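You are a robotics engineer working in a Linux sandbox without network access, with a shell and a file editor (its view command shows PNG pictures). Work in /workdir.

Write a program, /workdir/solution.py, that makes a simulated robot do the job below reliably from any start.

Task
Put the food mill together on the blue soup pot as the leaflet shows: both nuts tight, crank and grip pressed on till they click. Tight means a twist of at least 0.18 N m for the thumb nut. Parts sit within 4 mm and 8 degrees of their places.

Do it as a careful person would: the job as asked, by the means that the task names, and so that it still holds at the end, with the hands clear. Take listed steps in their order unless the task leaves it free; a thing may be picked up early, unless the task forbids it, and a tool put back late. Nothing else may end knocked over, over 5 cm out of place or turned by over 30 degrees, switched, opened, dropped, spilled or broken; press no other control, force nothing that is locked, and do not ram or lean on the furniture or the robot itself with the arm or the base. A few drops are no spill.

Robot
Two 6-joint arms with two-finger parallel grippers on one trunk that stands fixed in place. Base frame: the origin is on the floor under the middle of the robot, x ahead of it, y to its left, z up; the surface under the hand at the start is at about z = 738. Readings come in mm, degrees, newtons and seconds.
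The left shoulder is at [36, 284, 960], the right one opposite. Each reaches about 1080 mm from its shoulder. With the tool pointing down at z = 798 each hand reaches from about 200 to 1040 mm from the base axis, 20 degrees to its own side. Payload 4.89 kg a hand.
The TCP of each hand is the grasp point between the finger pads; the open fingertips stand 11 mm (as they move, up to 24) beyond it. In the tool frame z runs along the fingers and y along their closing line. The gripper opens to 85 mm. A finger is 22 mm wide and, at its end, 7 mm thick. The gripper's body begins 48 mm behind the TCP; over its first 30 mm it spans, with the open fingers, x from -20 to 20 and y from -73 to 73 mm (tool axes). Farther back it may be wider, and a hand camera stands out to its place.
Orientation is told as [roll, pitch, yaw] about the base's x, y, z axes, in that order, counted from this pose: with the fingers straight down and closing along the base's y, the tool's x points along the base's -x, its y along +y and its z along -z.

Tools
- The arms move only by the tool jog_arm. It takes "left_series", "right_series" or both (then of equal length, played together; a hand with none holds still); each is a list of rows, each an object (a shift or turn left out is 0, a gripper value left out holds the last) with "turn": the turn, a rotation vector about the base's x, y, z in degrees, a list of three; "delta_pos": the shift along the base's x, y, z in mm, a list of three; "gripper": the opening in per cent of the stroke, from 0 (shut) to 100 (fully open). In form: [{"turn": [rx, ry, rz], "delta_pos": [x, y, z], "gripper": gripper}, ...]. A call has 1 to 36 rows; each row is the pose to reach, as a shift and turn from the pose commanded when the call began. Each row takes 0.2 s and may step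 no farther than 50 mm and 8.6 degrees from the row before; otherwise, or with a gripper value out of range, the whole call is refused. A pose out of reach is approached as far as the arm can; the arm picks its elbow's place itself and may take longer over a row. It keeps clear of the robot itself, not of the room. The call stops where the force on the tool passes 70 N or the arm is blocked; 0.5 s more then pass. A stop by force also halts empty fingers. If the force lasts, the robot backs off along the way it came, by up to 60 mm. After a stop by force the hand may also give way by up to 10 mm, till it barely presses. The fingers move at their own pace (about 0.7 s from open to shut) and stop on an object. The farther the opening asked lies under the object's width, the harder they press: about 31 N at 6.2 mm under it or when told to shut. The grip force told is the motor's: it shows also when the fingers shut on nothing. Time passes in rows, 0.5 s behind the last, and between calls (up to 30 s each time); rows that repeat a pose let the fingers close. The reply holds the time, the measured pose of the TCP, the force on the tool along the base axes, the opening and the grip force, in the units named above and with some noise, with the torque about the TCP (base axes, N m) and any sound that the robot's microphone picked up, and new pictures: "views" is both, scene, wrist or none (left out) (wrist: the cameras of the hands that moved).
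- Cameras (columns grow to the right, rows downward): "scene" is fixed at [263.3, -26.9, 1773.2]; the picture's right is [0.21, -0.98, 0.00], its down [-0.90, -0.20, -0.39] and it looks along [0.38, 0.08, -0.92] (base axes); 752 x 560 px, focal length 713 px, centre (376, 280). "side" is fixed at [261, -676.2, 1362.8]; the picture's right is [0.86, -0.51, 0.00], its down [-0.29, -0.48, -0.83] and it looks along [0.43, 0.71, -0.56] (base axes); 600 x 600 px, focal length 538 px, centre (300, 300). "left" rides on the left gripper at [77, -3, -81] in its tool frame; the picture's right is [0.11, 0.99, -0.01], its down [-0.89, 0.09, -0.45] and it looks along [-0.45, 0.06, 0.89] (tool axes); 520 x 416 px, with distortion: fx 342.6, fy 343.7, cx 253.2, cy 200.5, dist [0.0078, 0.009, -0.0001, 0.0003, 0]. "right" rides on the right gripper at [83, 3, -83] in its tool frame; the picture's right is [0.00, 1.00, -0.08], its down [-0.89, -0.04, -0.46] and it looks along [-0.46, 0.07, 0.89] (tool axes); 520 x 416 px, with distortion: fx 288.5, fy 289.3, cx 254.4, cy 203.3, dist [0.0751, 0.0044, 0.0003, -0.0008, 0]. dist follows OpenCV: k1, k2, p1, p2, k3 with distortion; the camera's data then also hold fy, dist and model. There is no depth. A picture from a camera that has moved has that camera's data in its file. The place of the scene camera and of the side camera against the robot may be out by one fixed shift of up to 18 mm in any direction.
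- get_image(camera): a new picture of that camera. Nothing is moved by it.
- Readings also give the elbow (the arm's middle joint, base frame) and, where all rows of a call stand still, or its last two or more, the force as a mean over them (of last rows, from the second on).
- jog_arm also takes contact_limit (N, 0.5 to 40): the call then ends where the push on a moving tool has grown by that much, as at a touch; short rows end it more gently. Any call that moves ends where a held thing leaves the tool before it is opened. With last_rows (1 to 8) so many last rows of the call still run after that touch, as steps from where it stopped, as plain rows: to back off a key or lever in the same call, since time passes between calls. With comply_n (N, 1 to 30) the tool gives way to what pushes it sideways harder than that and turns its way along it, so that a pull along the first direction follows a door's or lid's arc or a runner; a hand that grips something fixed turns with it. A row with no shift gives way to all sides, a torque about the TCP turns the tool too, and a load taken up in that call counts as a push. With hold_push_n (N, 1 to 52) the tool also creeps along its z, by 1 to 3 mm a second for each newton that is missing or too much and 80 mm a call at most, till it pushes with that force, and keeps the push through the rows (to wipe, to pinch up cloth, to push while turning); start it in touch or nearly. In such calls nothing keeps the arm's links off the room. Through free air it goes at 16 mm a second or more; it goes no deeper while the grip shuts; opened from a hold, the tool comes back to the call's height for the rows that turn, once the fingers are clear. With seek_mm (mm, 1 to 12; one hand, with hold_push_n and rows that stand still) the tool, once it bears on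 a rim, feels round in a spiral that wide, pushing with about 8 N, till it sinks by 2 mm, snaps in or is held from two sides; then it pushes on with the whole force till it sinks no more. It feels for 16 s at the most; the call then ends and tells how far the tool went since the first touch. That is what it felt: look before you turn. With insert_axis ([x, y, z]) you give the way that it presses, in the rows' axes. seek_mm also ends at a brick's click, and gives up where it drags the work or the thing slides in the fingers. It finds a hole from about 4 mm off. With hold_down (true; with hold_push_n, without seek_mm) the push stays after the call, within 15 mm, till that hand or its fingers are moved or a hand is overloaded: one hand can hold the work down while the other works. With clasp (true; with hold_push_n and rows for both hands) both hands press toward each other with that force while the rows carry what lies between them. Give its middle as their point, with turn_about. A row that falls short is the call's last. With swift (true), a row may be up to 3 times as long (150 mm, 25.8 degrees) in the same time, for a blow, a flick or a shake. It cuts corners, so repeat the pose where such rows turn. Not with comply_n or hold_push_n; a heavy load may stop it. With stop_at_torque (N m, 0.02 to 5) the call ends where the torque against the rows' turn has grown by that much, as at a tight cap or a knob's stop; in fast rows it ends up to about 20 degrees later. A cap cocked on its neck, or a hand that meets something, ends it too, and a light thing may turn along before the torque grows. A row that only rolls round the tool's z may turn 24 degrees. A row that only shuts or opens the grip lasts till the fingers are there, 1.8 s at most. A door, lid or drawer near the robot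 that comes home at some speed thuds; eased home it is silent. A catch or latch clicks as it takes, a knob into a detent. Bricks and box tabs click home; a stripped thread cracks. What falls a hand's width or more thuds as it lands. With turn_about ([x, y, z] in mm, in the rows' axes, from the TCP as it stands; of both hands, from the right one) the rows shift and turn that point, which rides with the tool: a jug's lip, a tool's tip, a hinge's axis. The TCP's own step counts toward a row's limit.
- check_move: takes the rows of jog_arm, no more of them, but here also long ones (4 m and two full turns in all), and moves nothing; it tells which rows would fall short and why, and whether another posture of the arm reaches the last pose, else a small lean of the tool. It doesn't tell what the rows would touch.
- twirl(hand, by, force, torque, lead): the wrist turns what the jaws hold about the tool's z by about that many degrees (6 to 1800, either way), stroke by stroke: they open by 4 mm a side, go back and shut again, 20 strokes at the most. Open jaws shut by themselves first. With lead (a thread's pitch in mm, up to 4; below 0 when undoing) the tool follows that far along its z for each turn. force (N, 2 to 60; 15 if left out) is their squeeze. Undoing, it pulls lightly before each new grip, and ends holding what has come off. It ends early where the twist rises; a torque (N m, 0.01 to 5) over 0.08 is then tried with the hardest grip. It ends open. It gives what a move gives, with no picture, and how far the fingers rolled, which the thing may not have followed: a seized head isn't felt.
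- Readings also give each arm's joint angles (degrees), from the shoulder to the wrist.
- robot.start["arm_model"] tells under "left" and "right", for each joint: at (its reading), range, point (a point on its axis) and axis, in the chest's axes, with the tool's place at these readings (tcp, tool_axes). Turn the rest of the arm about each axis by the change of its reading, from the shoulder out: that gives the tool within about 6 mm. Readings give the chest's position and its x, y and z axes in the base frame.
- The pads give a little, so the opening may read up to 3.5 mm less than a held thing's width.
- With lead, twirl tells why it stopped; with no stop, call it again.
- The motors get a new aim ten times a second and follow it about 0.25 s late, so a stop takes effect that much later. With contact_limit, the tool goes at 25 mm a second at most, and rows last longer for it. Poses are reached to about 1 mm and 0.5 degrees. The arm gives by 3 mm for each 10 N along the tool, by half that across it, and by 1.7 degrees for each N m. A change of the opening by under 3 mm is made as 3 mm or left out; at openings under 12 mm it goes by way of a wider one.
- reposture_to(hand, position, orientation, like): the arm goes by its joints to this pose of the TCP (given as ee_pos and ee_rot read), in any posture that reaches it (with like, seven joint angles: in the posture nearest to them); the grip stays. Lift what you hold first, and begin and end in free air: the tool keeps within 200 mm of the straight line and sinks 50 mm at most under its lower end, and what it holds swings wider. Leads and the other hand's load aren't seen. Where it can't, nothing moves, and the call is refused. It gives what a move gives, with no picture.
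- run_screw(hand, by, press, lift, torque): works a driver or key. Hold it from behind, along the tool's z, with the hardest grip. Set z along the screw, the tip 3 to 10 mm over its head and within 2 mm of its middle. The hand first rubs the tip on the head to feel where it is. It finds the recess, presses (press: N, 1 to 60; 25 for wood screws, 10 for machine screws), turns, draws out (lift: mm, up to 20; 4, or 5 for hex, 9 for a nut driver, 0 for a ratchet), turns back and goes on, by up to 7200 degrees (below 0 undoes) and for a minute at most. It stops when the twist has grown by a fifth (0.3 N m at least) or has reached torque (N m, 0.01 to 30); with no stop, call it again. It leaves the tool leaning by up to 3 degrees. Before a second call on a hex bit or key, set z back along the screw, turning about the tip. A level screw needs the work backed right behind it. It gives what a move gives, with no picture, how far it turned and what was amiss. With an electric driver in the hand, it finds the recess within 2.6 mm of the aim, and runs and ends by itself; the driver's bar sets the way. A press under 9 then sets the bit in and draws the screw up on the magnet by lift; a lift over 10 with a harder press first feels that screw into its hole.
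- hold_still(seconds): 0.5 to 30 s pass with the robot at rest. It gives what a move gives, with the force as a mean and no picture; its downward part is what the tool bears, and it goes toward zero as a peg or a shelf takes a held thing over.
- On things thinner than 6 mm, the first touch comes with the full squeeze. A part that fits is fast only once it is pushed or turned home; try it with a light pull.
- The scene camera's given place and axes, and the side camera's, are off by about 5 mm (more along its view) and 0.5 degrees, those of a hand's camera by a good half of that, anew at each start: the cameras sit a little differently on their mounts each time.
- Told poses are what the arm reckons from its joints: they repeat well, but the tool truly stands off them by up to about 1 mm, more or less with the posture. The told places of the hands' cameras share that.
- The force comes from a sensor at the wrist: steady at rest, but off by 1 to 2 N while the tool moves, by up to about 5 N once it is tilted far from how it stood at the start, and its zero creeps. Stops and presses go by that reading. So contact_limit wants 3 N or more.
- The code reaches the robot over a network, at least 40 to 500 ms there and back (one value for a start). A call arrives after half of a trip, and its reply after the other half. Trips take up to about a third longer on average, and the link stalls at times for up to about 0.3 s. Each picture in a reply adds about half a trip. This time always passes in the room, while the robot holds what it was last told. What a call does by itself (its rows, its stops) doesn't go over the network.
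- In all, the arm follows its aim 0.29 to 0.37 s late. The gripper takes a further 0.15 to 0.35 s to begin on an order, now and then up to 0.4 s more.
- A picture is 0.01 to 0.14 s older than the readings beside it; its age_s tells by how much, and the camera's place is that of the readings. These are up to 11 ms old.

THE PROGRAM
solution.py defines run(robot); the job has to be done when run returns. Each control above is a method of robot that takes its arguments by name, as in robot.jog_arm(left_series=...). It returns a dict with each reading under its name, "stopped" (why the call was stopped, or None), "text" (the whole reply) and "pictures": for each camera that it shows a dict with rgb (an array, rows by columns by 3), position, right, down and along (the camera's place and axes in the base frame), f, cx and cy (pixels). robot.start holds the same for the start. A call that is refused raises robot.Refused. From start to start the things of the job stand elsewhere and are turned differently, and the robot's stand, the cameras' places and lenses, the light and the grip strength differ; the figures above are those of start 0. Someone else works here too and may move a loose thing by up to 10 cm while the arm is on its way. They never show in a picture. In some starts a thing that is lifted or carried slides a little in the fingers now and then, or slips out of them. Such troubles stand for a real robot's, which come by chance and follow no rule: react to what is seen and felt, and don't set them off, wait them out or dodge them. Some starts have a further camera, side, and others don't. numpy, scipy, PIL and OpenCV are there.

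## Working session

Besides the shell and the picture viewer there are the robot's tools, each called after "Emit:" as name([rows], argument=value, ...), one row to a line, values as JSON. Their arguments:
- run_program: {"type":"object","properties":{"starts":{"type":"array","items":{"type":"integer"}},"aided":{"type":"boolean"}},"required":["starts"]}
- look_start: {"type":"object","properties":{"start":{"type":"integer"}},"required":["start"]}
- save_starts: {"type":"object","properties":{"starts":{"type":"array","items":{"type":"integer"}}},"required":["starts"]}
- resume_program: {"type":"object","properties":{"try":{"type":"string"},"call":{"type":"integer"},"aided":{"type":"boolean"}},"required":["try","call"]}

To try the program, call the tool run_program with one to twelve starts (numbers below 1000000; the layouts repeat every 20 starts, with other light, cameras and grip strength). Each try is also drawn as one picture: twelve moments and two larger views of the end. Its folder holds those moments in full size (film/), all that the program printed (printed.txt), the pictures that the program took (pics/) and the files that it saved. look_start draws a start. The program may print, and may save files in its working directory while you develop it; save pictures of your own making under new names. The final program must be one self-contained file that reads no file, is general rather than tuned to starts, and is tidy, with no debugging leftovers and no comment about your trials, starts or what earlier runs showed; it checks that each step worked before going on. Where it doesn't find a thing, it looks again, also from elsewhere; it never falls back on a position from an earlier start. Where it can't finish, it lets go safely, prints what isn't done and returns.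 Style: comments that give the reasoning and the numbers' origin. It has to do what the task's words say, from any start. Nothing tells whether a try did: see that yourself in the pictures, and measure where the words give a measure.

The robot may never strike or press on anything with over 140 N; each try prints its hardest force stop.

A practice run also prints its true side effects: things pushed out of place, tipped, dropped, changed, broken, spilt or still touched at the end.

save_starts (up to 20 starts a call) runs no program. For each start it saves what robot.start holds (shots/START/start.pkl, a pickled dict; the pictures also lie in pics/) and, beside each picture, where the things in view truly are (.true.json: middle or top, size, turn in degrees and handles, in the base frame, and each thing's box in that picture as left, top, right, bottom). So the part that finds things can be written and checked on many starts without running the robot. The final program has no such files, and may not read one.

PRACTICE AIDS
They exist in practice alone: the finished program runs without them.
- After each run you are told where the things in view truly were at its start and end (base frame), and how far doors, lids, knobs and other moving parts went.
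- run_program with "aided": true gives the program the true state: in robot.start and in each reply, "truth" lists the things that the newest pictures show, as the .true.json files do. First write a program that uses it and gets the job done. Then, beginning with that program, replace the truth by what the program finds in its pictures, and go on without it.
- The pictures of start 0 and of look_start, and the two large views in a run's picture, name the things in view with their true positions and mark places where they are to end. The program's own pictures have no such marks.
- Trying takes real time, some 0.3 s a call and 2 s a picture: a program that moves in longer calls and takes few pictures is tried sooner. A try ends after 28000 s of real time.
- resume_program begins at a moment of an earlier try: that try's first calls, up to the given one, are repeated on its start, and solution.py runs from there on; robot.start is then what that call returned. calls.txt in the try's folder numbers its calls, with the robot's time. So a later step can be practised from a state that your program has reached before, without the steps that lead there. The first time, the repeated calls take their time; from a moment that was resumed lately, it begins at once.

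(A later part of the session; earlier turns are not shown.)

```bash
cd /workdir && cat src/10_geom.py src/20_shapes.py src/30_view.py
```

```text
import itertools
from collections import namedtuple
from contextlib import suppress
from functools import cached_property

import cv2
import numpy as np
from scipy.spatial import cKDTree
from scipy.spatial.transform import Rotation

X, Y, Z = np.eye(3)


# --------------------------------------------------------------------------
# Poses are 4 x 4 matrices; lengths are in mm, angles in degrees.
# --------------------------------------------------------------------------

def rot(vector):
    return cv2.Rodrigues(np.radians(np.array(vector, float)))[0]


def rotvec(matrix):
    return Rotation.from_matrix(matrix).as_rotvec(degrees=True)


def pose(position=(0, 0, 0), axes=np.eye(3)):
    T = np.eye(4)
    T[:3, :3], T[:3, 3] = axes, position
    return T


def inv(T):
    return pose(-T[:3, :3].T @ T[:3, 3], T[:3, :3].T)


def apply(T, points):
    return np.asarray(points, float) @ T[:3, :3].T + T[:3, 3]


def shifted(T, by):
    return pose(by) @ T


def turned(T, vector, about):
    return pose(about - rot(vector) @ about, rot(vector)) @ T


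def norm(v):
    return np.sqrt(np.einsum('...i,...i', v, v))


def unit(v):
    return v / (norm(v)[..., None] + 1e-12)


def wrap(angle, period=360):
    return (angle + period / 2) % period - period / 2


def bearing(v):
    return np.degrees(np.arctan2(v[1], v[0]))


def angle_between(a, b):
    return np.degrees(np.arctan2(norm(np.cross(a, b)), a @ b))


def swing(a, b):
    """The shortest turn that takes the direction a to b."""
    return unit(np.cross(a, b)) * angle_between(a, b)


def upright(position, yaw=0.0):
    return pose(position, rot(Z * yaw))


def heading(T):
    return bearing(T[:3, 0])


def level_gap(a, b):
    return norm((a - b)[..., :2])


def between(A, B, share):
    turn = rotvec(B[:3, :3] @ A[:3, :3].T)
    return pose(A[:3, 3] + share * (B[:3, 3] - A[:3, 3]), rot(share * turn) @ A[:3, :3])


def gap(A, B):
    """Distance and angle between two poses."""
    return norm(B[:3, 3] - A[:3, 3]), norm(rotvec(B[:3, :3] @ A[:3, :3].T))


# --------------------------------------------------------------------------
# Shapes. A solid is a stack of closed rings of points. The sizes were
# measured in close pictures and hold for a kit whose bar is 212 mm long; the
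# kit at hand is larger or smaller by one common factor, read off the pot.
# Each part's frame has its origin on the mill's axis, in the part's foot.
# --------------------------------------------------------------------------

def lathe(profile, x=0.0, sides=32):
    a = np.arange(sides) * 2 * np.pi / sides
    return np.array([np.c_[x + r * np.cos(a), r * np.sin(a), np.full(sides, z)]
                     for r, z in profile])


def peg(radius, low, high, chamfer, x=0.0):
    return lathe([(radius, low), (radius, high - chamfer), (radius - chamfer, high), (0, high)],
                 x, sides=20)


def capped(rings):
    first, last = (np.broadcast_to(r.mean(0), r.shape) for r in (rings[0], rings[-1]))
    return np.array([first, *rings, last])


def block(x0, x1, y0, y1, z0, z1):
    return capped([np.array([(x0, y0, z), (x1, y0, z), (x1, y1, z), (x0, y1, z)], float)
                   for z in (z0, z1)])


def pair(solid):
    return [solid, solid * [-1, -1, 1]]


def pot_handle():
    half = [(79, -22.2)] + [(89.4 + 11.6 * np.sin(a), -10.6 - 11.6 * np.cos(a))
                            for a in np.linspace(0, np.pi / 2, 5)]
    path = np.array([(x, y, 56.6) for x, y in half] + [(x, -y, 56.6) for x, y in half[::-1]])
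    across = unit(np.cross(Z, np.gradient(path, axis=0)))
    a = np.arange(16)[:, None] * np.pi / 8
    return path[:, None] + 3.3 * (across[:, None] * np.cos(a) + Z * np.sin(a))


def paddle_blade():
    section = np.array([(12, 0, 0), (12, 0, 0.04), (44.6, 0, 0.04), (44.6, 0, 0)])
    return capped([section @ rot(Z * 140 * k).T + Z * 17.5 * k for k in np.linspace(0, 1, 21)])


class Mesh:
    """Quadrilateral faces, and marks every few mm along all their edges."""

    def __init__(self, *solids):
        points, faces, edges = [], [], []
        for rings in solids:
            n, m = rings.shape[:2]
            v = np.arange(n * m).reshape(n, m) + sum(map(len, points))
            f = np.arange((n - 1) * m).reshape(n - 1, m) + sum(map(len, faces))
            w = np.roll(v, -1, 1)
            points.append(rings.reshape(-1, 3))
            faces.append(np.stack([v[:-1], w[:-1], w[1:], v[1:]], -1).reshape(-1, 4))
            edges.append(np.stack([v[1:-1], w[1:-1], f[:-1], f[1:]], -1).reshape(-1, 4))
            edges.append(np.stack([v[:-1], v[1:], f, np.roll(f, 1, 1)], -1).reshape(-1, 4))
        points, edges = np.concatenate(points), np.concatenate(edges)
        self.faces = quads = points[np.concatenate(faces)]
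        spanned = np.cross(quads[:, 2] - quads[:, 0], quads[:, 3] - quads[:, 1])
        self.normals, self.areas, self.middles = unit(spanned), norm(spanned), quads.mean(1)
        self.centre = (points.min(0) + points.max(0)) / 2
        self.radius = norm(points - self.centre).max()

        spans = points[edges[:, 1]] - points[edges[:, 0]]
        counts = np.where(norm(spans) > 0.05, np.ceil(norm(spans) / 3), 0).astype(int)
        which = np.repeat(np.arange(len(edges)), counts)
        shares = np.concatenate([(np.arange(c) + 0.5) / c for c in counts if c])
        self.marks = points[edges[which, 0]] + shares[:, None] * spans[which]
        self.tangents = unit(spans[which])
        self.lengths = norm(spans[which]) / counts[which]
        self.flanks = edges[which, 2:]
        self.sharp = self.normals[self.flanks].prod(1).sum(1) < np.cos(np.radians(28))
        self.cloud = self.marks[np.unique((self.marks / 3).round(), axis=0, return_index=True)[1]]
        self.sketches = {}

    def facing(self, eye):
        return ((eye - self.middles) * self.normals).sum(1) > 0

    def hides(self, eye, points):
        """Which points lie more than 1 mm behind a face, seen from the eye."""
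        front = self.facing(eye)
        quads, normals = np.float32(self.faces[front] - eye), np.float32(self.normals[front])
        rays = np.float32(points - eye - unit(points - eye))
        hidden = rays @ normals.T < (quads.mean(1) * normals).sum(1)
        for k in range(4):
            hidden &= rays @ np.cross(quads[:, k - 1], quads[:, k]).T <= 0
        return hidden.any(1)

    def outline(self, eye):
        """The marks that show as edges: silhouettes and sharp creases."""
        a, b = self.facing(eye)[self.flanks].T
        index = np.flatnonzero((a != b) | (a & self.sharp))
        return index[~self.hides(eye, self.marks[index])]

    def skin(self, eye, count=24):
        """Points spread evenly over what the eye sees of the surface."""
        shown = self.areas * np.maximum((unit(eye - self.middles) * self.normals).sum(1), 0)
        quads = self.faces[spread(shown, count)]
        s, t = (0.15 + 0.7 * (np.arange(count)[:, None] * k % 1) for k in (0.618, 0.414))
        return ((1 - t) * ((1 - s) * quads[:, 0] + s * quads[:, 1])
                + t * (s * quads[:, 2] + (1 - s) * quads[:, 3]))

    def sketch(self, eye):
        """A few outline marks, their tangents and skin points; shared by eyes within some 5 degrees."""
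        cell = 1.3 ** round(np.log(0.14 * norm(eye - self.centre)) / np.log(1.3))
        key = tuple(((eye - self.centre) / cell).round() * cell + self.centre)
        if key not in self.sketches:
            eye = np.array(key)
            index = self.outline(eye)
            seen = self.lengths[index] * norm(np.cross(self.tangents[index], unit(eye - self.centre)))
            index = index[spread(seen, 8 * int(5 + self.radius / 10))]
            self.sketches[key] = self.marks[index], self.tangents[index], self.skin(eye)
        return self.sketches[key]


def spread(weights, count):
    """Indices drawn at even steps through the weights."""
    total = np.cumsum(weights)
    return np.searchsorted(total, (np.arange(count) + 0.5) / count * total[-1])


STUD_X, CRANK_PIN_X = 92.2, 56.0

MESHES = {
    'pot': Mesh(lathe([(0, 0), (75, 0), (75.1, 76), (72.3, 76), (72.5, 4.6), (0, 4.6)], sides=72),
                *pair(pot_handle())),
    'hopper': Mesh(lathe([(40, 0), (52.4, 0), (52.4, 9), (69.3, 22), (69.3, 30.6), (81.4, 30.6),
                          (81.4, 31.4), (71, 31.4), (80.4, 60.2), (77.25, 60.2), (66.1, 23.5),
                          (49.2, 10.5), (49.2, 3), (40, 3), (40, 0)], sides=72),
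                   *pair(block(80, 105.1, -13, 13, 57, 60.1)),
                   *pair(peg(2.8, 60.1, 78.4, 1, STUD_X)),
                   block(-11, 11, -144.5, -91.5, 46, 55),
                   block(-8.9, 8.9, -91.5, -77, 48.5, 52)),
    'disc': Mesh(lathe([(0, 0), (48, 0), (48, 2.7), (0, 2.7)], sides=60), peg(7, 2.7, 20.6, 1.5)),
    'paddle': Mesh(lathe([(0, 0), (14, 0), (14, 25.3), (0, 25.3)]), peg(5, 25.3, 86.2, 1.5),
                   *pair(paddle_blade())),
    'spring': Mesh(lathe([(6.8, 0), (8.7, 0), (8.7, 27), (6.8, 27), (6.8, 0)])),
    'bar': Mesh(block(-106.1, 106.1, -13, 13, 0, 10),
                *[lathe([(r + 0.5, 10), (r, 10), (r, 9.96)], x, sides=20)
                  for x, r in ((-STUD_X, 3.8), (0, 5.9), (STUD_X, 3.8))]),
    'nut': Mesh(lathe([(3.1, 0), (8, 0), (8, 4), (13.1, 4), (13.1, 15), (3.1, 15), (3.1, 0)])),
    'crank': Mesh(lathe([(0, 0), (12, 0), (12, 17.3), (10, 19.6), (0, 19.6)]),
                  block(8, 65.8, -7.8, 7.8, 1.7, 8.8), peg(4, 8.8, 25.5, 1, CRANK_PIN_X)),
    'grip': Mesh(lathe([(4.4, 10), (4.4, 1.5), (5.5, 0), (10.8, 0), (10.8, 17.9), (10.6, 18),
                        (10.9, 18.1), (13.8, 24.5), (13.8, 33.5), (13.3, 35.3), (11.4, 37.1),
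                        (8.2, 38.9), (4, 40), (0, 40.2)])),
}


# --------------------------------------------------------------------------
# Pictures
# --------------------------------------------------------------------------

BINS = 8  # edge directions told apart over a half turn


def ramp(value, zero, one):
    return np.clip((value - zero) / (one - zero), 0, 1)


class View:
    """A picture without distortion, with the camera's pose; `usable` is 0 on the fingers."""

    def __init__(self, rgb, usable, K, told, arm):
        self.rgb, self.usable, self.K, self.told, self.arm = rgb, usable, K, told, arm

    @property
    def T(self):
        return self.told @ self.arm.mount_error

    @property
    def eye(self):
        return self.T[:3, 3]

    def without(self, hulls):
        """The view less what the convex sets of points cover, with a margin."""
        usable = self.usable.copy()
        for hull in np.int32(self.project(hulls).round()):
            cv2.fillConvexPoly(usable, cv2.convexHull(hull), 0)
        return View(self.rgb, cv2.erode(usable, np.ones((7, 7)), borderValue=0), self.K, self.told, self.arm)

    def project(self, points):
        q = (points - self.eye) @ (self.T[:3, :3] @ self.K.T)
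        return q[..., :2] / np.maximum(q[..., 2:], 1)

    def rays(self, pixels):
        return np.insert(np.array(pixels, float), 2, 1, -1) @ (self.T[:3, :3] @ np.linalg.inv(self.K)).T

    def on_level(self, pixels, z):
        rays = self.rays(pixels)
        return self.eye + rays * (z - self.eye[2]) / np.minimum(rays[..., 2:], -0.05)

    def cells(self, points, shifts=np.zeros(3)):
        """Rows and columns of the points under each shift; those out of view land on the unusable border."""
        M = self.T[:3, :3] @ self.K.T
        points, shifts = np.float32((points - self.eye) @ M), np.float32(shifts @ M)
        u, v, depth = (points[..., k] + shifts[..., k, None] for k in range(3))
        depth = np.maximum(depth, 1)
        return tuple(np.clip(a / depth + 0.5, 0, size - 1).astype(int)
                     for a, size in zip((v, u), self.usable.shape))

    def sees(self, points):
        return self.usable[self.cells(points)] > 0

    @cached_property
    def slopes(self):
        """Colour gradients; the root evens out grain and contrast between light and shade."""
        image = cv2.GaussianBlur(np.sqrt(np.float32(self.rgb) + 4), (0, 0), 0.7)
        return cv2.Sobel(image, -1, 1, 0) / 8, cv2.Sobel(image, -1, 0, 1) / 8

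    @cached_property
    def grain(self):
        """Most of a picture is plain, so its lower gradients are the camera's noise."""
        size = np.hypot(*(norm(s) for s in self.slopes))[self.usable > 0]
        return max(np.percentile(size, 40), 0.035) if size.size else 1.0

    @cached_property
    def edge_distance(self):
        """For each direction, the distance in pixels to the nearest edge that runs that way."""
        gx, gy = self.slopes
        found = cv2.Canny(*(np.int16(g * 100 / self.grain) for g in (gx, gy)), 180, 330, L2gradient=True)
        found = (found > 0) & (self.usable > 0)
        normal = np.arctan2(2 * (gx * gy).sum(2), (gx * gx - gy * gy).sum(2)) / (2 * np.pi) * BINS
        maps = np.array([cv2.distanceTransform(np.uint8(~(found & (abs(wrap(normal - k, BINS)) < 1.1))),
                                               cv2.DIST_L2, 3) for k in range(BINS)])
        return np.minimum(maps, 50).astype(np.float16)

    @cached_property
    def tints(self):
        """How well each pixel fits each colour, 0 to 1. Log ratios to the worktop's grey
        take out the camera's cast: red over blue is under 0.2 on steel and over 0.35 on wood."""
        r, g, b = np.log((cv2.blur(np.float32(self.rgb), (3, 3)) + 4) / self.arm.white).transpose(2, 0, 1)
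        grey = ramp(r - b, 0.4, 0.22)
        busy = cv2.blur(np.hypot(*(norm(s) for s in self.slopes)), (5, 5)) / self.grain
        tints = {'grey': grey,
                 'black': grey * ramp(g, -0.3, -0.7),
                 'speckled': ramp(r - b, 0.45, 0.27) * ramp(busy, 1.8, 4),
                 'red': ramp(r - g, 0.48, 0.75),
                 'brass': ramp(g - b, 0.35, 0.6) * ramp(r - g, 0.7, 0.5)}
        return {name: tint.astype(np.float16) for name, tint in tints.items()}

    def across(self, points, tangents):
        """Where model edges fall in the picture, and their normals there."""
        u = self.project(points)
        return u, unit(self.project(points + 0.1 * tangents) - u) @ [[0, 1], [-1, 0]]

    def directions(self, points, tangents):
        normals = self.across(points, tangents)[1]
        return np.round(np.arctan2(normals[..., 1], normals[..., 0]) / np.pi * BINS).astype(int) % BINS

    def match(self, points, tangents, reach):
        """Look up to `reach` pixels to each side of the model edges for a picture edge.

        Gives the pixels that each edge moves per mm of its point, the way to the
        edge found, and a weight that is 0 where there is none.
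        """
        u, n = self.across(points, tangents)
        gains = np.stack([((self.project(points + 0.01 * a) - u) * n).sum(1) / 0.01 for a in (X, Y, Z)], 1)
        steps = np.arange(-reach - 0.5, reach + 0.6, 0.5)
        probes = np.float32(u[:, None] + steps[:, None] * n[:, None])
        gx, gy = (cv2.remap(s, probes, None, cv2.INTER_CUBIC) for s in self.slopes)
        nx, ny = n[:, None, :1], n[:, None, 1:]
        size, askew = norm(gx * nx + gy * ny), norm(gx * ny - gy * nx)[:, 1:-1]
        before, here, after = size[:, :-2], size[:, 1:-1], size[:, 2:]
        peak = (here >= before) & (here > after) & (here > 2.2 * self.grain) & (askew < 0.6 * here)
        merit = peak * np.sqrt(here) * np.exp(-1.5 * (steps[1:-1] / reach) ** 2)
        best = np.arange(len(u)), merit.argmax(1)
        summit = 0.25 * (before - after) / np.minimum(before - 2 * here + after, -1e-6)
        weights = peak[best] * np.minimum(here[best] / (8 * self.grain), 1)
        return gains, peak[best] * (steps[1:-1][best[1]] + summit[best]), weights


def worktop_grey(views):
    """The worktop's colour in one camera: it fills most of what is less warm than the wood."""
    pixels = np.concatenate([v.rgb[v.usable > 0][::20] for v in views]) + 4.0
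    warmth = pixels[:, 0] / pixels[:, 2]
    return np.median(pixels[warmth <= np.median(warmth)], axis=0)
```

```bash
cd /workdir && cat src/40_parts.py src/70_plan.py
```

```text
# --------------------------------------------------------------------------
# Finding and measuring parts: a coarse search with sketches of their
# outlines, then a least-squares fit of the whole outline in several views.
# --------------------------------------------------------------------------

COLOURS = {'pot': 'grey', 'hopper': 'grey', 'disc': 'speckled', 'paddle': 'grey', 'spring': 'speckled',
           'bar': 'black', 'nut': 'brass', 'crank': 'grey', 'grip': 'red'}

# Turns about the upright that the search tries, so that no outline is off by more than 4 mm.
# The round parts are found in any turn, and their handles and blades afterwards.
YAWS = {'bar': range(0, 180, 5), 'crank': range(0, 360, 12), 'grip': range(0, 360, 20)}
# How the parts lie on a level top, as turns from upright. The first is the usual way.
RESTS = {'pot': [0 * Y], 'hopper': [0 * Y], 'disc': [0 * Y, 156 * Y], 'paddle': [0 * Y, 9 * X + 115 * Y],
         'spring': [0 * Y, 90 * Y], 'bar': [0 * Y], 'nut': [0 * Y, 90 * Y, 180 * Y],
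         'crank': [0 * Y, 6 * Y + 90 * X, 6 * Y - 90 * X], 'grip': [81 * Y, 0 * Y]}


class Part:
    def __init__(self, kind, T, scale):
        self.kind, self.mesh, self.T, self.scale = kind, MESHES[kind], T, scale

    def posed(self, T):
        return Part(self.kind, T, self.scale)

    def at(self, points):
        return apply(self.T, np.multiply(points, self.scale))

    def local(self, points):
        return apply(inv(self.T), points) / self.scale

    @property
    def centre(self):
        return self.at(self.mesh.centre)

    @property
    def radius(self):
        return self.mesh.radius * self.scale

    @property
    def cloud(self):
        return self.at(self.mesh.cloud)

    @property
    def tilt(self):
        return angle_between(self.T[:3, 2], Z)

    def sample(self):
        """A few points of the part's upper side, to judge how much of it a camera would see."""
        return self.at(self.mesh.sketch(self.local(self.centre + 400 * Z))[0][::2])

    def hides(self, eye, points):
        hidden = norm(np.cross(self.centre - eye, unit(points - eye))) < self.radius
        if hidden.any():
            hidden[hidden] = self.mesh.hides(self.local(eye), self.local(points[hidden]))
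        return hidden

    def edges(self, view, others=()):
        """The outline as far as the view shows it: points, tangents, lengths, and its share of the whole."""
        index = self.mesh.outline(self.local(view.eye))
        points = self.at(self.mesh.marks[index])
        tangents = self.mesh.tangents[index] @ self.T[:3, :3].T
        lengths = self.mesh.lengths[index] * norm(np.cross(tangents, unit(points - view.eye)))
        shown = view.sees(points)
        for other in others:
            shown &= ~other.hides(view.eye, points)
        return points[shown], tangents[shown], lengths[shown], lengths[shown].sum() / lengths.sum()

    def support(self, view, others=()):
        """The share of the shown outline that has an edge under it, and the share that is shown."""
        points, tangents, lengths, shown = self.edges(view, others)
        if shown < 0.05:
            return 0.0, 0.0
        _, offsets, weights = view.match(points, tangents, 2)
        return np.average(np.sqrt(weights) * (1 - offsets ** 2 / 8), weights=lengths), shown

    def likeness(self, view, shifts, slack, every=1):
        """How much the view looks like the part moved by each shift, and how much of it would show."""
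        marks, tangents, _ = (a[::every] for a in self.mesh.sketch(self.local(view.eye)))
        points = self.at(marks)
        ways = view.directions(points, tangents @ self.T[:3, :3].T)
        cells = view.cells(points, shifts)
        pixels = max(slack * view.K[0, 0] / norm(self.centre - view.eye), 1.6)
        along, athwart = (np.maximum(1 - np.float32(view.edge_distance[(w % BINS, *cells)]) ** 2 / pixels ** 2, 0)
                          for w in (ways, ways + BINS // 2))
        shown = view.usable[cells]
        # Edges athwart the outline count against it: in clutter there are edges in every direction.
        shape = ((along - 0.4 * athwart) * shown).sum(1) / np.maximum(shown.sum(1), 0.7 * len(marks))
        return shape * self.colour(view, shifts, every), shown.mean(1)

    def colour(self, view, shifts, every=1):
        """How well the part's colour fills its outline under each shift; glints and shade are allowed for."""
        cells = view.cells(self.at(self.mesh.sketch(self.local(view.eye))[2][::every]), shifts)
        shown = np.float32(view.usable[cells])
        return ramp((view.tints[COLOURS[self.kind]][cells] * shown).sum(1) / (shown.sum(1) + 0.1), -0.15, 0.7)


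def fit(part, views, shift, turn, others=(), reaches=(5, 4, 3, 2, 2), axes=np.eye(3), about=None,
        calibrate=None):
    """Move the part till its outline lies on the edges in all views.

    `shift` and `turn` tell how far the pose given may be off, along and about each of the `axes`; they
    cross in the part's centre, or in `about`. With an arm to `calibrate`, the kit's scale and that
    camera's seat are fitted too.
    """
    part, total = part.posed(part.T), np.zeros(13)
    pivot = part.mesh.centre if about is None else part.local(about)
    free = np.r_[0.05, 2, 2, 5, 0.3, 0.3, 0.3] if calibrate else np.zeros(7)  # as the task tells them
    spans = np.r_[np.broadcast_to(shift, 3), np.broadcast_to(turn, 3), free]
    for reach in reaches:
        rows, offsets, weights = [np.zeros((0, 13))], [[]], [[]]
        for view in views:
            points, tangents, lengths, shown = part.edges(view, others)
            if shown < 0.05:
                continue
            gains, offset, weight = view.match(points, tangents, reach)
            camera = view.T[:3, :3]
            rows.append(np.c_[gains @ axes, np.radians(np.cross(points - part.at(pivot), gains)) @ axes,
                              ((points - part.T[:3, 3]) * gains).sum(1),
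                              -gains @ camera, np.radians(np.cross(gains, points - view.eye)) @ camera])
            offsets.append(offset)
            weights.append(weight * lengths / 3)  # a clear edge 3 mm long is good to about a pixel
        J, offsets, weights = (np.concatenate(a) for a in (rows, offsets, weights))
        J, step = J * spans, np.zeros(13)
        for leeway in np.array([0.7, 0.4, 0.25]) * reach:
            trust = weights / (1 + ((offsets - J @ step) / leeway) ** 2)
            step = np.linalg.solve(J.T * trust @ J + np.eye(13), J.T @ (trust * offsets) - total)
        total += step
        step = step * spans
        part.T = shifted(turned(part.T, axes @ step[3:6], part.at(pivot)), axes @ step[:3])
        if calibrate:
            part.scale *= 1 + step[6]
            change = pose(step[7:10], rot(step[10:]))
            calibrate.mount_error = calibrate.mount_error @ change
    return part


def best_turn(parts, views, span):
    """The turn about the first part's axis, up to `span` either way, that lays the parts best on edges.

    Round rims cannot tell it, and they would hold a fit at the wrong turn. So only the bar and
    what stands out of the rims (82 from the axis) count: handles, ears and studs.
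    """
    turns = np.arange(-span, span + 0.1, 0.5)
    scores = -0.5 * abs(turns)
    for view, part in itertools.product(views, parts):
        mesh = part.mesh
        index = mesh.outline(part.local(view.eye))
        index = index[(norm(mesh.marks[index, :2]) > 82) | (part.kind == 'bar')]
        for k, turn in enumerate(turns):
            trial = part.posed(turned(part.T, Z * turn, parts[0].T[:3, 3]))
            points = trial.at(mesh.marks[index])
            cells = view.cells(points)
            ways = view.directions(points, mesh.tangents[index] @ trial.T[:3, :3].T)
            hits = np.maximum(1 - np.float32(view.edge_distance[(ways, *cells)]) ** 2 / 7, 0)
            scores[k] += ((hits - 0.3) * view.usable[cells]) @ mesh.lengths[index]  # 0.3 come by chance
    return turns[scores.argmax()]


def backing(part, views, others):
    """The share of the outline that has edges under it, and how many whole outlines the views show."""
    shares, shown = np.transpose([part.support(view, others) for view in views])
    return shares @ shown / (shown.sum() + 1e-6), shown.sum()


def verdict(part, views, others=()):
    """0 to 1: how sure the views together are that the part is there."""
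    marks, weights = [], []
    for view in views:
        share, shown = part.support(view, others)
        if shown > 0.15:
            marks.append(share * part.colour(view, np.zeros((1, 3)))[0])
            weights.append(shown)
    return np.dot(marks, weights) / max(sum(weights) + 0.1, 0.8)


def scan(part, view, yaws):
    """The likeliest poses in one view of a part that lies as this one does, as (score, part)."""
    height, width = view.usable.shape
    ends = view.on_level([(0, 0), (width, 0), (0, height), (width, height)], part.centre[2])
    ends = np.clip(ends, view.eye - 400, view.eye + 400)
    spots = np.mgrid[[slice(ends[:, k].min(), ends[:, k].max(), 3) for k in (0, 1)]].reshape(2, -1).T
    spots = np.insert(spots, 2, part.centre[2], axis=1)
    cells = view.cells(spots)
    if part.kind in ('pot', 'hopper'):  # hollow: their middles tell nothing
        spots = spots[cv2.dilate(view.usable, np.ones((61, 61)))[cells] * cells[0] * cells[1] > 0]
    else:
        coloured = cv2.blur(np.float32(view.tints[COLOURS[part.kind]]) * view.usable, (11, 11))
        near_edge = view.edge_distance[(slice(None), *cells)].min(0) * norm(spots - view.eye) < 16 * view.K[0, 0]
        spots = spots[(coloured[cells] > 0.35) & near_edge & view.sees(spots)]
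    found = []
    tiles = (spots[:, :2] // (0.27 * (view.eye[2] - part.centre[2]))) @ [1000, 1]  # 15 degrees of view
    for tile in np.unique(tiles):
        here = spots[tiles == tile]
        middle = here.mean(0)
        for yaw in yaws:
            trial = part.posed(shifted(turned(part.T, Z * yaw, part.centre), middle - part.centre))
            shifts = here - middle
            shifts = shifts[np.argsort(-trial.likeness(view, shifts, 4.5, every=4)[0])[:40]]
            scores = trial.likeness(view, shifts, 4.5)[0]
            found.append((scores.max(), trial.posed(shifted(trial.T, shifts[scores.argmax()]))))
    return found


def settle(part, views, table):
    """Take a rough pose close enough for `fit`, by trying ever smaller shifts and turns."""
    views = sorted((v for v in views if v.sees(part.cloud).mean() > 0.4),
                   key=lambda v: norm(v.eye - part.centre))[:4]
    rng = np.random.default_rng(0)

    def best_of(poses, size, slack):
        shifts = np.r_[np.zeros((1, 3)), rng.normal(0, size, (120, 3))]
        results = []
        for trial in map(part.posed, poses):
            scores, shown = np.transpose([trial.likeness(v, shifts, slack) for v in views], (1, 0, 2))
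            scores = (scores * shown).sum(0) / (shown.sum(0) + 0.01)
            foot = trial.cloud[:, 2].min() + shifts[:, 2] - table
            scores -= 0.02 * np.maximum(abs(foot - 5) - 7, 0)  # it rests on the table or on a board
            results.append((scores.max(), shifted(trial.T, shifts[scores.argmax()])))
        return part.posed(max(results, key=lambda r: r[0])[1])

    if not views:
        return part
    for size in (4.0, 3.0, 2.0, 1.2):
        if part.kind in ('pot', 'hopper', 'paddle') and size > 1.5:
            part = best_of([part.T @ upright(0, yaw) for yaw in range(0, 360, 6)], size / 2, 1 + size)
        sway = np.degrees(2.2 * size / part.radius) * (Z if part.kind == 'pot' else np.ones(3))
        turns = rng.normal(0, 1, (28, 3)) * sway * np.linspace(0, 1, 28)[:, None] ** 0.5
        part = best_of([turned(part.T, turn, part.cloud.mean(0)) for turn in turns], size, 0.7 + 0.7 * size)
    return part


def measure(part, views, others=()):
    """Fit a loose part both as lying flat and as leaning, as it may on a board's edge.

    Outlines tell a small lean poorly, so flat wins unless a lean fits clearly better.
    """
    lean = swing(Z, part.T[:3, 2])
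    rest = min((norm(turn) for turn in RESTS[part.kind]), key=lambda tilt: abs(tilt - part.tilt))
    flat, half = (part.posed(turned(part.T, k * unit(lean) * (rest - part.tilt), part.centre)) for k in (1, 0.5))
    flat = fit(flat, views, 5, (0.2, 0.2, 10), others)
    if part.kind == 'bar':  # it leans only lengthwise, and its black flanks would feign a roll
        fits = [flat, fit(flat, views, 5, (0.1, 10, 10), others, (9, 6, 4, 3, 2), flat.T[:3, :3])]
    else:
        fits = [flat] + [fit(p, views, 5, 10, others, (3, 3, 2, 2)) for p in (flat, half, part)]
    marks = [verdict(p, views, others) for p in fits]
    best = np.argmax(marks) if max(marks) > marks[0] + 0.02 else 0
    return marks[best], fits[best]


def resting(part, turn, level):
    """The part, turned from upright, with its lowest point on the level."""
    part = part.posed(pose(0, rot(turn)))
    return part.posed(shifted(part.T, Z * (level - part.cloud[:, 2].min())))


def overlap(part, other):
    """Whether two parts would take up the same room."""
    if norm(part.centre - other.centre) > part.radius + other.radius:
        return False
    return np.mean(cKDTree(other.cloud[:, :2]).query(part.cloud[:, :2])[0] < 3) > 0.5


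def search(kind, scales, views, level, others=(), rests=1, plausible=lambda part: True):
    """The best plausible match in the views for a kind of part that lies on a level, as (verdict, part)."""
    found = []
    for scale, turn, view in itertools.product(scales, RESTS[kind][:rests], views):
        model = resting(Part(kind, np.eye(4), scale), turn, level + 6)
        found += scan(model, view, YAWS.get(kind, range(0, 360, 15 if turn.any() else 240)))
    best, tried = (0.0, None), []
    for _, part in sorted(found, key=lambda f: -f[0]):
        if any(norm(part.centre - t.centre) < 10 and gap(part.T, t.T)[1] < 130
               and abs(part.tilt - t.tilt) < 45 for t in tried) or not plausible(part):
            continue
        tried.append(part)
        mark, part = measure(settle(part, views, level), views, others)
        if mark > best[0] and plausible(part):
            best = mark, part
        if len(tried) >= (1 + rests if best[0] > 0.7 else 8):
            break
    return best


# --------------------------------------------------------------------------
# Choosing arm and grasp
# --------------------------------------------------------------------------

# Where the pads take a part: height on its axis, how far that lies inside the pads' tips,
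# the lowest that a finger's corner may come, and the part's width there.
HOLDS = {'disc': (13, 7, 5, 14), 'paddle': (73, 12, 30, 10), 'spring': (16, 8, 3, 17.6),
         'bar': (5.5, 4, 1.5, 26), 'nut': (9.5, 6, 2.5, 26.5), 'crank': (10, 7, 2, 24),
         'grip': (29.5, 6.5, 0, 27.6)}
SPARE_TO_TAKE, SPARE_TO_LEAVE = 12.0, 8.0  # opening beyond the part's width
APPROACH = 45.0  # the last straight stretch to a part, which takes the fingers clear of it

Grasp = namedtuple('Grasp', 'T width cost')  # T: the tool in the part's frame
Plan = namedtuple('Plan', 'cost arm grasp goal')


def rim_grasps(part):
    """Pinches of the pot's or the hopper's wall, 19 mm deep; the hopper's slopes by 17.5 degrees."""
    radius, height, slope = (73.7, 76, 0) if part.kind == 'pot' else (78.8, 60, 17.5)
    for spin, flip, lean in itertools.product(range(0, 360, 10), (90, -90), (0, 15, -15)):
        T = (upright(0, spin) @ pose(np.multiply((radius, 0, height), part.scale), rot(Y * slope) @ rot(X * lean))
             @ upright(0, flip) @ pose(4 * Z, DOWN))
        yield Grasp(T, 3.0, abs(lean) / 3 + 2 * (1 + np.sin(np.radians(spin))))  # best near the handle's weight


def grasps(part):
    """All ways to hold a part: turned about its axis, and leaning about the fingers' closing line."""
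    if part.kind not in HOLDS:
        yield from rim_grasps(part)
        return
    height, depth, floor, width = np.multiply(HOLDS[part.kind], part.scale)
    spins, places = ((0, 180), (0, 25, -25)) if part.kind == 'bar' else (range(0, 360, 15), (0,))
    leans = [lean for lean in range(-140, 141, 10) if abs(lean) <= max(50, part.tilt + 10)]
    for spin, x, lean, shy in itertools.product(spins, places, leans, (0, 2.5)):
        axes = rot(Z * spin) @ rot(Y * lean) @ DOWN
        lowest = height + depth * axes[2, 2] - 11 * abs(axes[2, 0])
        point = np.array([x, 0, height + max(floor - lowest, 0) * (abs(lean) < 60)])
        T = pose(point - (fingertip(width) - depth + shy) * axes[:, 2], axes)
        yield Grasp(T, width, abs(lean) / 4 + abs(x) / 5 + 3 * shy)


def pose_cost(room, arm, T, width, points, boards=np.zeros((0, 3))):
    """The cost of working at a pose, which the hand reaches from above and then along its own axis."""
    cost = arm.strain(T)
    if cost == np.inf:
        return cost
    least = room.clearance(arm, T, width, points)
    if least < 1.5:
        return np.inf
    back = T @ pose(-APPROACH * Z)
    for before in (between(T, back, 0.5), back, shifted(T, 30 * Z), shifted(back, 50 * Z)):
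        if room.clearance(arm, before, width, points) < 1.5:
            return np.inf
    # Shade can pass for wood, so a board in the way makes a pose dear but does not rule it out.
    return cost + 10 * ramp(least, 5, 1.5) + 40 * ramp(room.from_hand(T, width, boards - 2 * Z), 2.5, 0)


def best_plan(room, arms, part, goals, parts, boards, square=False):
    """The cheapest way to take the part and bring it to one of the goals, given as (cost, pose).

    With `square`, the tool's axis has to be the part's. None if there is no way.
    """
    with_part = room.obstacles(parts)
    without_part = room.obstacles([p for p in parts if p is not part])
    known = {}

    def place_cost(arm, T, width):
        key = arm.side, (T.round(2) + 0.0).tobytes()
        if key not in known:
            slant = angle_between((T @ arm.mount)[:3, 2], -Z)  # a camera aims best from above
            known[key] = pose_cost(room, arm, T, width + SPARE_TO_LEAVE, without_part) + 12 * ramp(slant, 40, 90)
        return known[key]

    options = [(grasp.cost + arm.strain(part.T @ grasp.T), arm, grasp) for grasp in grasps(part) for arm in arms
               if (part.T @ grasp.T)[2, 2] < -0.4 and (grasp.T[2, 2] < -0.999 or not square)]
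    best = Plan(np.inf, None, None, None)
    for bound, arm, grasp in sorted(options, key=lambda option: option[0]):
        if bound >= best.cost:
            break
        costs = [cost + place_cost(arm, goal @ grasp.T, grasp.width) for cost, goal in goals]
        if bound + min(costs) < best.cost:
            cost = grasp.cost + min(costs) + pose_cost(room, arm, part.T @ grasp.T, opening(grasp), with_part, boards)
            if cost < best.cost:
                best = Plan(cost, arm, grasp, int(np.argmin(costs)))
    return best if best.arm else None


def opening(grasp):
    return max(grasp.width + SPARE_TO_TAKE, 22)
```

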